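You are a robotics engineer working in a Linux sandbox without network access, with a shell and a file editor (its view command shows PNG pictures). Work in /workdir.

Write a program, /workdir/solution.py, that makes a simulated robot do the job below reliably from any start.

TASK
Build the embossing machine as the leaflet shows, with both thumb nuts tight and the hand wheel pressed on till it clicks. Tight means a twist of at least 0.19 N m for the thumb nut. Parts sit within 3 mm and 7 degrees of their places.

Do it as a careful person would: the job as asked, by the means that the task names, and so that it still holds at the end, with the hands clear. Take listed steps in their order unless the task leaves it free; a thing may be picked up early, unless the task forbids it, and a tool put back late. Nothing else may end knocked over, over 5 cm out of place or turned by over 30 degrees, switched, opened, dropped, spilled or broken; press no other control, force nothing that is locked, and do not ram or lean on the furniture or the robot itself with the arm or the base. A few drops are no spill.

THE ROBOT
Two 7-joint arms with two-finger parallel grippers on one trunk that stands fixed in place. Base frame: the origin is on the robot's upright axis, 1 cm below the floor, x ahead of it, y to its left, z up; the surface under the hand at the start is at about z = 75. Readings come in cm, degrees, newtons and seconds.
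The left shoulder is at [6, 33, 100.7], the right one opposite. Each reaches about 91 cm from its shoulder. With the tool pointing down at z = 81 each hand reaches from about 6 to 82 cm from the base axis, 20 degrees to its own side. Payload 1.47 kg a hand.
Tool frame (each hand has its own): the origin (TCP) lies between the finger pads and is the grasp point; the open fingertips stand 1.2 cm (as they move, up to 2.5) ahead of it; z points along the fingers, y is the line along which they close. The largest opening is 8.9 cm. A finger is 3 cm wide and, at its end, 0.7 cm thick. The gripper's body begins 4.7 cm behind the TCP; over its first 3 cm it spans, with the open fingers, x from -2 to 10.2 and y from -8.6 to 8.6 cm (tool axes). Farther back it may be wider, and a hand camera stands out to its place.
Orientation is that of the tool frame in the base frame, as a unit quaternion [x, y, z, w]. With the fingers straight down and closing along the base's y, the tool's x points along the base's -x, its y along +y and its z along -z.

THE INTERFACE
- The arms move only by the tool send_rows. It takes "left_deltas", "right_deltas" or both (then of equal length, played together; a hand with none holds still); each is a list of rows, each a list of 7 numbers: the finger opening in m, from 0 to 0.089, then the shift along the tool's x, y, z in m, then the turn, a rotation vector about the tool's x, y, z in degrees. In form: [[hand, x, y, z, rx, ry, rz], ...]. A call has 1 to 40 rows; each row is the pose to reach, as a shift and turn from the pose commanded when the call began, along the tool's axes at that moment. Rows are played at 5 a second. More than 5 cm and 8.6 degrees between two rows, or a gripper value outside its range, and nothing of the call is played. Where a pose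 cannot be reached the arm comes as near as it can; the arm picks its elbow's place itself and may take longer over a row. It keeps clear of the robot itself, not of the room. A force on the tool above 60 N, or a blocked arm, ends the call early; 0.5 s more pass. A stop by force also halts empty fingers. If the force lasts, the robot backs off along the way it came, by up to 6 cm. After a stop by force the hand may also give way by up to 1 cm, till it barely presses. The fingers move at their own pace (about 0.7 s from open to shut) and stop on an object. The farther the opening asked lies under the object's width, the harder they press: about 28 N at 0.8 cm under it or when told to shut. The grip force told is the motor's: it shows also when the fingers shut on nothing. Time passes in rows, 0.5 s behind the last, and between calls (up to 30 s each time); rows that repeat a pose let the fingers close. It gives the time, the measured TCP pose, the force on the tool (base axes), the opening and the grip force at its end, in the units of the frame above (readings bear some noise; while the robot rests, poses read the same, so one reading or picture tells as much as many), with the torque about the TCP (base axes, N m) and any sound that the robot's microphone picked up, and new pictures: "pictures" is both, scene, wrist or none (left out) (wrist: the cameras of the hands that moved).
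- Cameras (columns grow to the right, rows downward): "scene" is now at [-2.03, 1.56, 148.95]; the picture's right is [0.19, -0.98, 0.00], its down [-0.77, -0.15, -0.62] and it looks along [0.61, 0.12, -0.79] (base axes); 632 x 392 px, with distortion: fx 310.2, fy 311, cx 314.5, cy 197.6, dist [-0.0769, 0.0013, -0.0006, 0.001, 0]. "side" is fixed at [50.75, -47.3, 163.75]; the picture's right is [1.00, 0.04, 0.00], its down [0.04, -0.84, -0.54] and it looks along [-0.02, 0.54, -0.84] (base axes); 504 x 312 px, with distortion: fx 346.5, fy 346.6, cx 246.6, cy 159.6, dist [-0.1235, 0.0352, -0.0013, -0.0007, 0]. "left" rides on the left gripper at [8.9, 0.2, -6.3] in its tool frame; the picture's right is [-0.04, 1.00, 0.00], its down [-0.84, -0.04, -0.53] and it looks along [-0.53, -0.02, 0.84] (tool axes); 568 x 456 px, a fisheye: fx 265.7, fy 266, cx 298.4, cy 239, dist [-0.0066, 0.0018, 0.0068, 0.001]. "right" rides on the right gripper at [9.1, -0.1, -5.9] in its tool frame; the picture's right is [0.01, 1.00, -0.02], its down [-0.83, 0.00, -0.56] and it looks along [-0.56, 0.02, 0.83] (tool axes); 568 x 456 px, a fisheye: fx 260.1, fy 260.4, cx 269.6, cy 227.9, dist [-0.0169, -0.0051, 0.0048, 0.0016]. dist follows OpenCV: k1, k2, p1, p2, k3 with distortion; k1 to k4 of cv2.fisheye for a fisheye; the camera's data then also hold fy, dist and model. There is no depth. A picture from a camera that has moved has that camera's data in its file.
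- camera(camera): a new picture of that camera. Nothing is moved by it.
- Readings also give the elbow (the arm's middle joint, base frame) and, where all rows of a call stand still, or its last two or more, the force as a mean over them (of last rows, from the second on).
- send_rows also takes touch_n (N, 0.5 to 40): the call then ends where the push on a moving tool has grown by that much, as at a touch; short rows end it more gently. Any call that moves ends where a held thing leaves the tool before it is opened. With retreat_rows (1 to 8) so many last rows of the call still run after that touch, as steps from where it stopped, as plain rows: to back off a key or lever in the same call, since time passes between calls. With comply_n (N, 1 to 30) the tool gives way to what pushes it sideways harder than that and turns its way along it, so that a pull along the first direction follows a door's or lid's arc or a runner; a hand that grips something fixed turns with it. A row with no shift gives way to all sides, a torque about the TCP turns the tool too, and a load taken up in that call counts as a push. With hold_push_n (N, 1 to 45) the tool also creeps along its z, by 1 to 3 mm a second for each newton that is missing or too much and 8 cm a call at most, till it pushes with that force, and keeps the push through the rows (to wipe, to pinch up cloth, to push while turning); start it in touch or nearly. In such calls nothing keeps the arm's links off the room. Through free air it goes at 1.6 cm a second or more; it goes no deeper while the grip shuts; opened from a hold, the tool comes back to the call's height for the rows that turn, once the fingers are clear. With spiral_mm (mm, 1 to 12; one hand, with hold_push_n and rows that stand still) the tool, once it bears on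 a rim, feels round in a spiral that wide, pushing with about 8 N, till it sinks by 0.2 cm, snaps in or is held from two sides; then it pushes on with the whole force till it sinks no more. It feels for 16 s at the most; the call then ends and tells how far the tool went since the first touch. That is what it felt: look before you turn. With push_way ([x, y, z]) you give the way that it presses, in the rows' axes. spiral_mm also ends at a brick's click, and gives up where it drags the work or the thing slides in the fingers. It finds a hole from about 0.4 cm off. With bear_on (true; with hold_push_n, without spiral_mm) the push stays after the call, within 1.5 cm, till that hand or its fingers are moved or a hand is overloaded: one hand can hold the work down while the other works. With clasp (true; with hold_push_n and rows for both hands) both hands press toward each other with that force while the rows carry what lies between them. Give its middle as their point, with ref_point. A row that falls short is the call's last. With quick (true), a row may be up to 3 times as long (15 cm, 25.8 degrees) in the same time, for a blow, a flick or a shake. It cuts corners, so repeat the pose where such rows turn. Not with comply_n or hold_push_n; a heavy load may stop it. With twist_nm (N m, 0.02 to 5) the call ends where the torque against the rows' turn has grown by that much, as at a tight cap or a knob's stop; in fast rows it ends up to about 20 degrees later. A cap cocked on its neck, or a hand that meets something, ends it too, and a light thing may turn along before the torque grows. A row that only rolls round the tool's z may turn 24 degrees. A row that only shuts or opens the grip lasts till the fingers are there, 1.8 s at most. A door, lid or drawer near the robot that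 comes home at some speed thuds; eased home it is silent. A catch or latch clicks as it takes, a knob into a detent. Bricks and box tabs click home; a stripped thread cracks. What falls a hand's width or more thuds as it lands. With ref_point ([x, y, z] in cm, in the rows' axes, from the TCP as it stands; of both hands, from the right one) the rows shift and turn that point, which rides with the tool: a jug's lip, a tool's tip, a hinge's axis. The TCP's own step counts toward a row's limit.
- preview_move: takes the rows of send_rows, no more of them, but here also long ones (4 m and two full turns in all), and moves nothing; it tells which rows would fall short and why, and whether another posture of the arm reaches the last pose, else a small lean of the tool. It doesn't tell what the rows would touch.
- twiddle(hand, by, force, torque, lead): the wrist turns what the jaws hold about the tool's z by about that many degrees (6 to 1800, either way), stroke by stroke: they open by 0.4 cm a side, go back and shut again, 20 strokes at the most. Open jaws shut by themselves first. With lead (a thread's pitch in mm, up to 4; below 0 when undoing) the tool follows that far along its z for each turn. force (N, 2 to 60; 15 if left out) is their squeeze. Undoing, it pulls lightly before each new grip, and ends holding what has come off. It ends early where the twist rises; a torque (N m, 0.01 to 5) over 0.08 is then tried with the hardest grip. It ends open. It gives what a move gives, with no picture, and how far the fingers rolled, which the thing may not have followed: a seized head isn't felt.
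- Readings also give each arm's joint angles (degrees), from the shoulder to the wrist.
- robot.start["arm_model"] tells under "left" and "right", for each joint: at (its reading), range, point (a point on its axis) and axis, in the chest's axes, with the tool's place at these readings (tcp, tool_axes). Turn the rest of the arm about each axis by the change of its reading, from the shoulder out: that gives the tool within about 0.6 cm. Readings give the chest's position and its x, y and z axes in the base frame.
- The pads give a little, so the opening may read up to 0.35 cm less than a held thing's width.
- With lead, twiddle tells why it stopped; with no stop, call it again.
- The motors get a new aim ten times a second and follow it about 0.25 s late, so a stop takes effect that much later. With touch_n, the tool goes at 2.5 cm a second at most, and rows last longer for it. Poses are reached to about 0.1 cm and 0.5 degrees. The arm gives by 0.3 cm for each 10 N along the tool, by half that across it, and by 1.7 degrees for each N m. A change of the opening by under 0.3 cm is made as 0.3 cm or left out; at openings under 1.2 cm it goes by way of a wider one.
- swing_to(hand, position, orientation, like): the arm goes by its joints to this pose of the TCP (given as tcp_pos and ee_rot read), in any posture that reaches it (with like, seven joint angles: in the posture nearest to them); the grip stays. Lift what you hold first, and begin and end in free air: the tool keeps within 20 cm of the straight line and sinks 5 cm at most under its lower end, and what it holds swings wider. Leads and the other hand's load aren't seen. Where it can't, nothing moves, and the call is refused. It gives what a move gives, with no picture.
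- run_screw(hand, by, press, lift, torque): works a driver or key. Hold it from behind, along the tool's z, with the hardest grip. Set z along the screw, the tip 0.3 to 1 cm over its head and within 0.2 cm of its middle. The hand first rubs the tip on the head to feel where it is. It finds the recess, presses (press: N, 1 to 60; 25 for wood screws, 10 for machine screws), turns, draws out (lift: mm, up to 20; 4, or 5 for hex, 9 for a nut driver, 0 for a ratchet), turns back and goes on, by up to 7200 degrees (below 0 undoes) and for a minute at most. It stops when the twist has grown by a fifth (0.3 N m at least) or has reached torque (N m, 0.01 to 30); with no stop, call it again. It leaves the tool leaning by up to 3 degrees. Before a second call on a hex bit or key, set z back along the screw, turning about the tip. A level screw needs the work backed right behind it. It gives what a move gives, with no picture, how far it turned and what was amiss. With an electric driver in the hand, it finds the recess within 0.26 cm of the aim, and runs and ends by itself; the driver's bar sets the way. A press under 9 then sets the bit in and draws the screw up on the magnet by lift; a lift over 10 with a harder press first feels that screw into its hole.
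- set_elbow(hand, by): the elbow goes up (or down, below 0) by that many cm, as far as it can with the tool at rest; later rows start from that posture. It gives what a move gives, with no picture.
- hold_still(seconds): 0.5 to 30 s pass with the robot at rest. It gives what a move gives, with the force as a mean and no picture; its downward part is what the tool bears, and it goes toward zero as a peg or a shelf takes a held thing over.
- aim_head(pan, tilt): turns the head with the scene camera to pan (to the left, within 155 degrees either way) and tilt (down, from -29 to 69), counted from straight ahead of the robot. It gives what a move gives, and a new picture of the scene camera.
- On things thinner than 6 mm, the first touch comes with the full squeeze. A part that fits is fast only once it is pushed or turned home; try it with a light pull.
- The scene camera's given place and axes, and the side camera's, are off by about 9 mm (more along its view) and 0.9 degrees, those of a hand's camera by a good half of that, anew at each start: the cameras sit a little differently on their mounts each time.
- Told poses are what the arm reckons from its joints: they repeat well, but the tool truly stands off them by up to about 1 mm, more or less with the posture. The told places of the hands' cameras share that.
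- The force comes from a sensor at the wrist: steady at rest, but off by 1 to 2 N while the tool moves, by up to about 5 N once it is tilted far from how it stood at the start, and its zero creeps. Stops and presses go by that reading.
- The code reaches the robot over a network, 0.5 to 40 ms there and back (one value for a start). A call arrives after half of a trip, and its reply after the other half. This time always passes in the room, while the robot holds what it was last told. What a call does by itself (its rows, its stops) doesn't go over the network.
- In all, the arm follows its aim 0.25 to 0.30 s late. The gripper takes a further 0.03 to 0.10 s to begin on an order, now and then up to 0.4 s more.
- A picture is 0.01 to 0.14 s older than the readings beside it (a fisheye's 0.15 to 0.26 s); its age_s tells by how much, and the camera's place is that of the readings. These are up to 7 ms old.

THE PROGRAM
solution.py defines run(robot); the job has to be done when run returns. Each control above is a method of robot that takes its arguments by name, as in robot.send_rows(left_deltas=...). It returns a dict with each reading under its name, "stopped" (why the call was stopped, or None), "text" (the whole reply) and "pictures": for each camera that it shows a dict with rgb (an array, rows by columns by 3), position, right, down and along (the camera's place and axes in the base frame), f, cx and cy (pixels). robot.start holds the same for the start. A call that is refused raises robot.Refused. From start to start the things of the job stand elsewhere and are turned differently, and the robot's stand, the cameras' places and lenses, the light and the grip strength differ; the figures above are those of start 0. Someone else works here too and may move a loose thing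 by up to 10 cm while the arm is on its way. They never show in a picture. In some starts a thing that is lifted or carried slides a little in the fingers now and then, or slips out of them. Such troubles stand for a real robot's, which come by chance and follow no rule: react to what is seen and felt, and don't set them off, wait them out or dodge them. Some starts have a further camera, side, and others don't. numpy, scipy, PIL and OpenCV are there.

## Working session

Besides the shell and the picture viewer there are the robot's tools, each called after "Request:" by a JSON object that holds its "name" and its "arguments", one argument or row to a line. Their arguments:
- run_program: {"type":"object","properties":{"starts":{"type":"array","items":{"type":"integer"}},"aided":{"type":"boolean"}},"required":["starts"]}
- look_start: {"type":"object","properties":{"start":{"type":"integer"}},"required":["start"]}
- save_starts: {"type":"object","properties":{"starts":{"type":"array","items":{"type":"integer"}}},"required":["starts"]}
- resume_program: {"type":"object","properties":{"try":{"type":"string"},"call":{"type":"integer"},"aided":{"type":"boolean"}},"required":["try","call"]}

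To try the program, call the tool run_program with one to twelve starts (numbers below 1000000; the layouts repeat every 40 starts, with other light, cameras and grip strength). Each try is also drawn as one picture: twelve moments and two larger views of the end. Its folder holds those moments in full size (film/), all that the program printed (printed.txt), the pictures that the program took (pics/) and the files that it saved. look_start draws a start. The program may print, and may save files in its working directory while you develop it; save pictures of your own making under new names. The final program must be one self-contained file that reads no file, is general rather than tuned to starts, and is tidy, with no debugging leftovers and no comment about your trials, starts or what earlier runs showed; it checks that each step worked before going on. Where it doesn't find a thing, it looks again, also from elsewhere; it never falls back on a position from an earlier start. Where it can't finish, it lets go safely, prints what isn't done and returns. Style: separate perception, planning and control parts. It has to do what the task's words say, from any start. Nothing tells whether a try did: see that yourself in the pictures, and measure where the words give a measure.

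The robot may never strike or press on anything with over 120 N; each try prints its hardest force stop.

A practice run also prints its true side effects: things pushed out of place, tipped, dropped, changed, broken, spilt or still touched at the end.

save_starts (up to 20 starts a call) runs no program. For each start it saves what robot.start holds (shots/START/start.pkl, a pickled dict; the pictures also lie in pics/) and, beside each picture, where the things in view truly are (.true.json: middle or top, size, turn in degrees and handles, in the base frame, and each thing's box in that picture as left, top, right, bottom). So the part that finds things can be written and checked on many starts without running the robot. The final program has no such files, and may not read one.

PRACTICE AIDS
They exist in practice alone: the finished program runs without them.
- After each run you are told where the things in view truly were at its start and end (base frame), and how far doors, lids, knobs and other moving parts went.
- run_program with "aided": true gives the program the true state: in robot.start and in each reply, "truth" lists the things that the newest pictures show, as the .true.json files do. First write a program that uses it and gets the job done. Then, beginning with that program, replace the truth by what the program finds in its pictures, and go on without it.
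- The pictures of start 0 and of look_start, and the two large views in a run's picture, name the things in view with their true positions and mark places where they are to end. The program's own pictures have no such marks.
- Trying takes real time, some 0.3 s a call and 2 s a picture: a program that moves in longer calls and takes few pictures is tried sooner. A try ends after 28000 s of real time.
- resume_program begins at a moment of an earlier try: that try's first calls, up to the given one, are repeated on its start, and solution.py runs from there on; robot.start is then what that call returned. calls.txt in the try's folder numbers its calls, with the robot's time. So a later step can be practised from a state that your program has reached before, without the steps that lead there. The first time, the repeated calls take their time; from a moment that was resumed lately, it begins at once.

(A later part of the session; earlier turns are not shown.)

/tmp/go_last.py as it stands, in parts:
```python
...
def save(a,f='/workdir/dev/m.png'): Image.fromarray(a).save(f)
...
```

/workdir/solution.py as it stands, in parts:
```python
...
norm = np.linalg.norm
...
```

```bash
cd /workdir && cmp solution.py runs/059_start132/solution.py && echo same && python - <<'E'
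import numpy as np
# bridge(x,y,z,yaw), long, short, platforms, nuts, wheel
D={132:((55.8,6.3,85.3,-99),(55.6,6.0,78.9),(55.8,6.7,81.7),(60.7,5.7,78.2),(50.7,7.2,78.2),(54.9,11.6,85.4),(56.5,1.1,85.4),(54.5,-1.7,78.9)),
134:((55.7,15.2,85.3,-136),(55.5,15.0,78.8),(56.0,15.5,81.6),(59.4,11.6,78.1),(52.1,19.0,78.1),(58.3,20.1,85.4),(53.2,10.5,85.4),(49.8,9.5,78.8)),
135:((64.3,-10.9,85.5,-101),(64.2,-11.2,79.1),(64.4,-10.6,81.9),(69.4,-11.9,78.4),(59.3,-9.8,78.4),(63.8,-5.5,85.6),(64.9,-16.1,85.6),(62.8,-18.8,79.1)),
136:((63.0,-5.8,85.0,-117),(62.8,-6.1,78.2),(63.1,-5.5,81.2),(67.8,-8.1,77.5),(58.1,-3.3,77.5),(63.9,-0.1,85.1),(62.1,-11.3,85.1),(59.1,-13.4,78.2)),
137:((62.6,-7.0,87.0,-119),(62.2,-7.5,79.8),(62.6,-6.8,82.9),(67.5,-9.9,78.9),(57.4,-4.1,78.9),(63.7,-1.0,87.1),(61.2,-13.0,87.1),(57.9,-15.2,79.8)),
138:((61.4,4.5,84.6,-130),(61.1,4.2,77.8),(61.6,4.8,80.7),(65.6,1.1,77.0),(57.1,8.0,77.0),(63.6,9.8,84.7),(59.2,-0.7,84.7),(55.8,-2.1,77.8)),
139:((63.0,-0.7,85.4,-61),(63.2,-1.0,78.3),(62.8,-0.3,81.4),(67.9,2.2,77.5),(58.0,-3.3,77.5),(58.6,3.5,85.5),(67.2,-4.7,85.5),(67.3,-8.5,78.3)),
150:((58.3,-8.8,86.0,-129.5),(58.0,-9.2,78.8),(58.5,-8.6,82.0),(62.8,-12.5,78.0),(53.8,-5.2,78.0),(60.5,-3.2,86.1),(56.0,-14.4,86.1),(52.4,-15.9,78.8)),
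151:((59.8,-4.7,85.8,-74),(59.8,-5.1,79.3),(59.7,-4.4,82.2),(64.7,-3.2,78.6),(54.8,-6.1,78.6),(56.7,-0.2,85.9),(62.8,-9.2,85.9),(62.0,-12.6,79.3)),
159:((60.6,18.1,85.7,-144),(60.2,17.9,79.0),(60.8,18.3,81.9),(63.8,13.9,78.3),(57.5,22.5,78.3),(63.9,22.7,85.8),(57.3,13.7,85.8),(53.7,13.1,79.0))}
A=[]
for s,d in D.items():
    P=np.array([p[:3] for p in d]); c=(P[5]+P[6])/2; k=np.linalg.norm(P[5]-P[6])/2/np.hypot(5.4,1.7); a=np.radians(d[0][3])
    R=np.array([[np.cos(a),-np.sin(a),0],[np.sin(a),np.cos(a),0],[0,0,1]]); A.append((P-c)@R/k)
A=np.array(A); print(np.median(A,0).round(2)); print(dict(zip(D,np.linalg.norm(A-np.median(A,0),axis=2).max(1).round(2).tolist())))
from PIL import Image
import glob
W=Image.new('RGB',(568*3,456*2))
for i,(s,j) in enumerate(((151,-1),(151,-7),(151,-12),(135,-1),(132,-1),(137,-1))):
    f=[x for x in sorted(glob.glob(f'runs/059_start{s}/pics/*.png')) if 'scene' not in x]; print(s,len(f),f[j])
    W.paste(Image.open(f[j]).rotate(180),(568*(i%3),456*(i//3)))
W.save('dev/end059.png')
E
```

```text
same
[[ 0.05  0.04 -0.1 ]
 [ 0.45  0.01 -6.87]
 [-0.3   0.03 -3.92]
 [-0.05  5.41 -7.61]
 [-0.02 -5.39 -7.61]
 [-5.4  -1.72  0.  ]
 [ 5.4   1.72  0.  ]
 [ 8.65  0.01 -6.87]]
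{132: 0.13, 134: 0.08, 135: 0.19, 136: 0.12, 137: 0.15, 138: 0.17, 139: 0.08, 150: 0.09, 151: 0.1, 159: 0.08}
151 104 runs/059_start151/pics/814_right.png
151 104 runs/059_start151/pics/751_right.png
151 104 runs/059_start151/pics/724_right.png
135 115 runs/059_start135/pics/915_right.png
132 108 runs/059_start132/pics/832_right.png
137 104 runs/059_start137/pics/846_right.png
```

View /workdir/dev/end059.png

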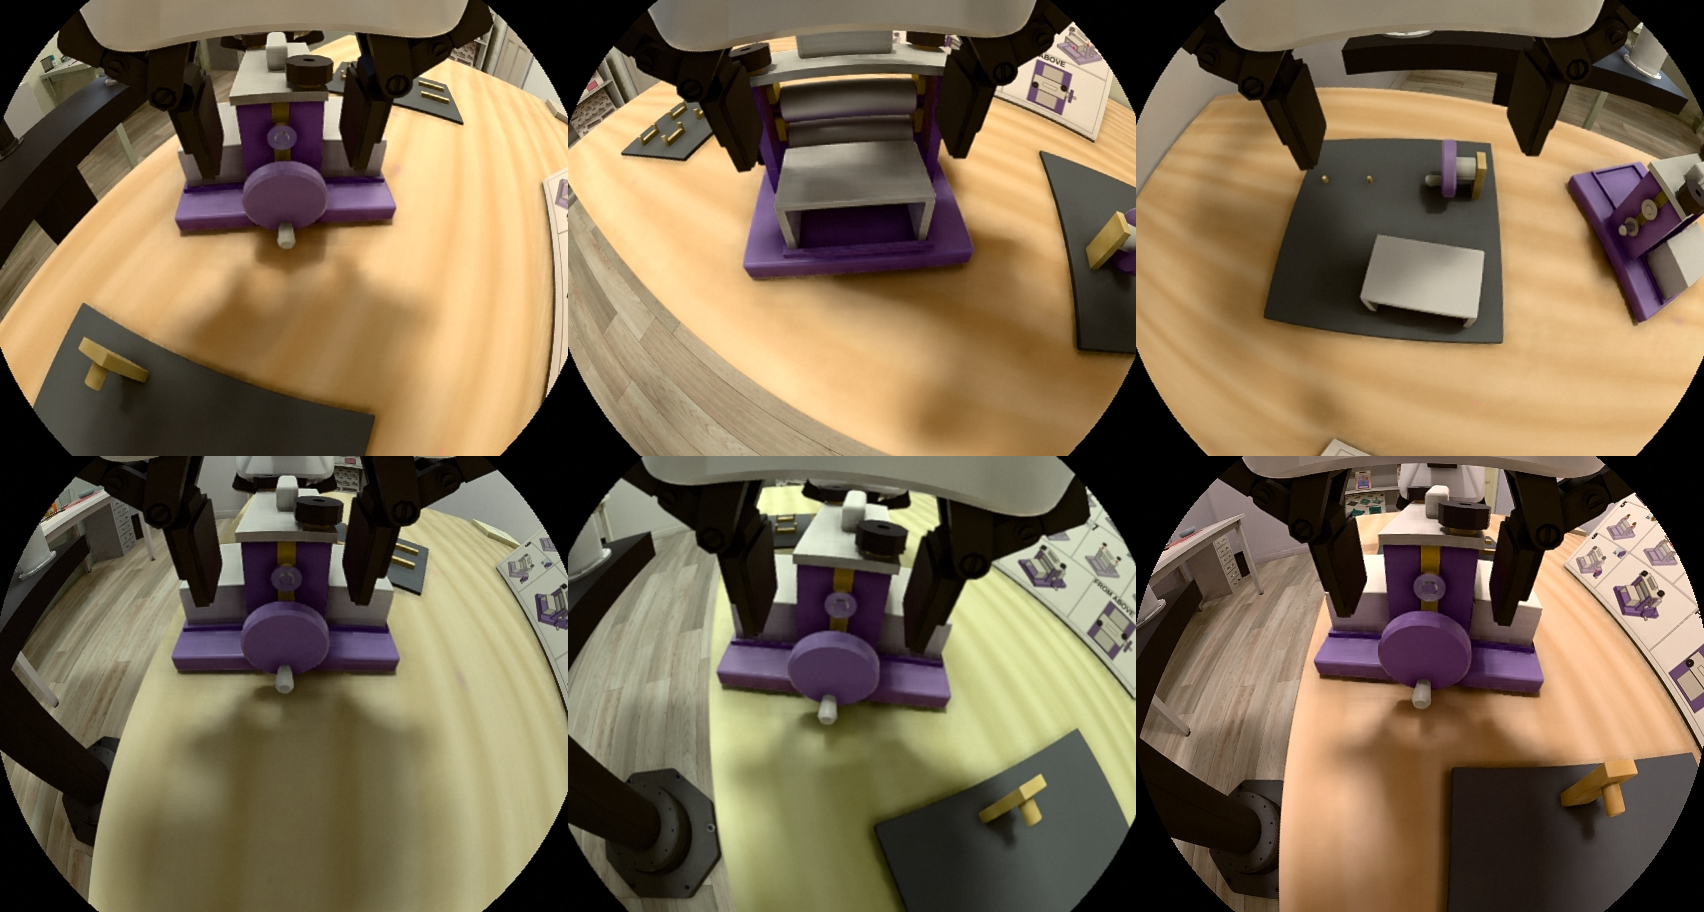

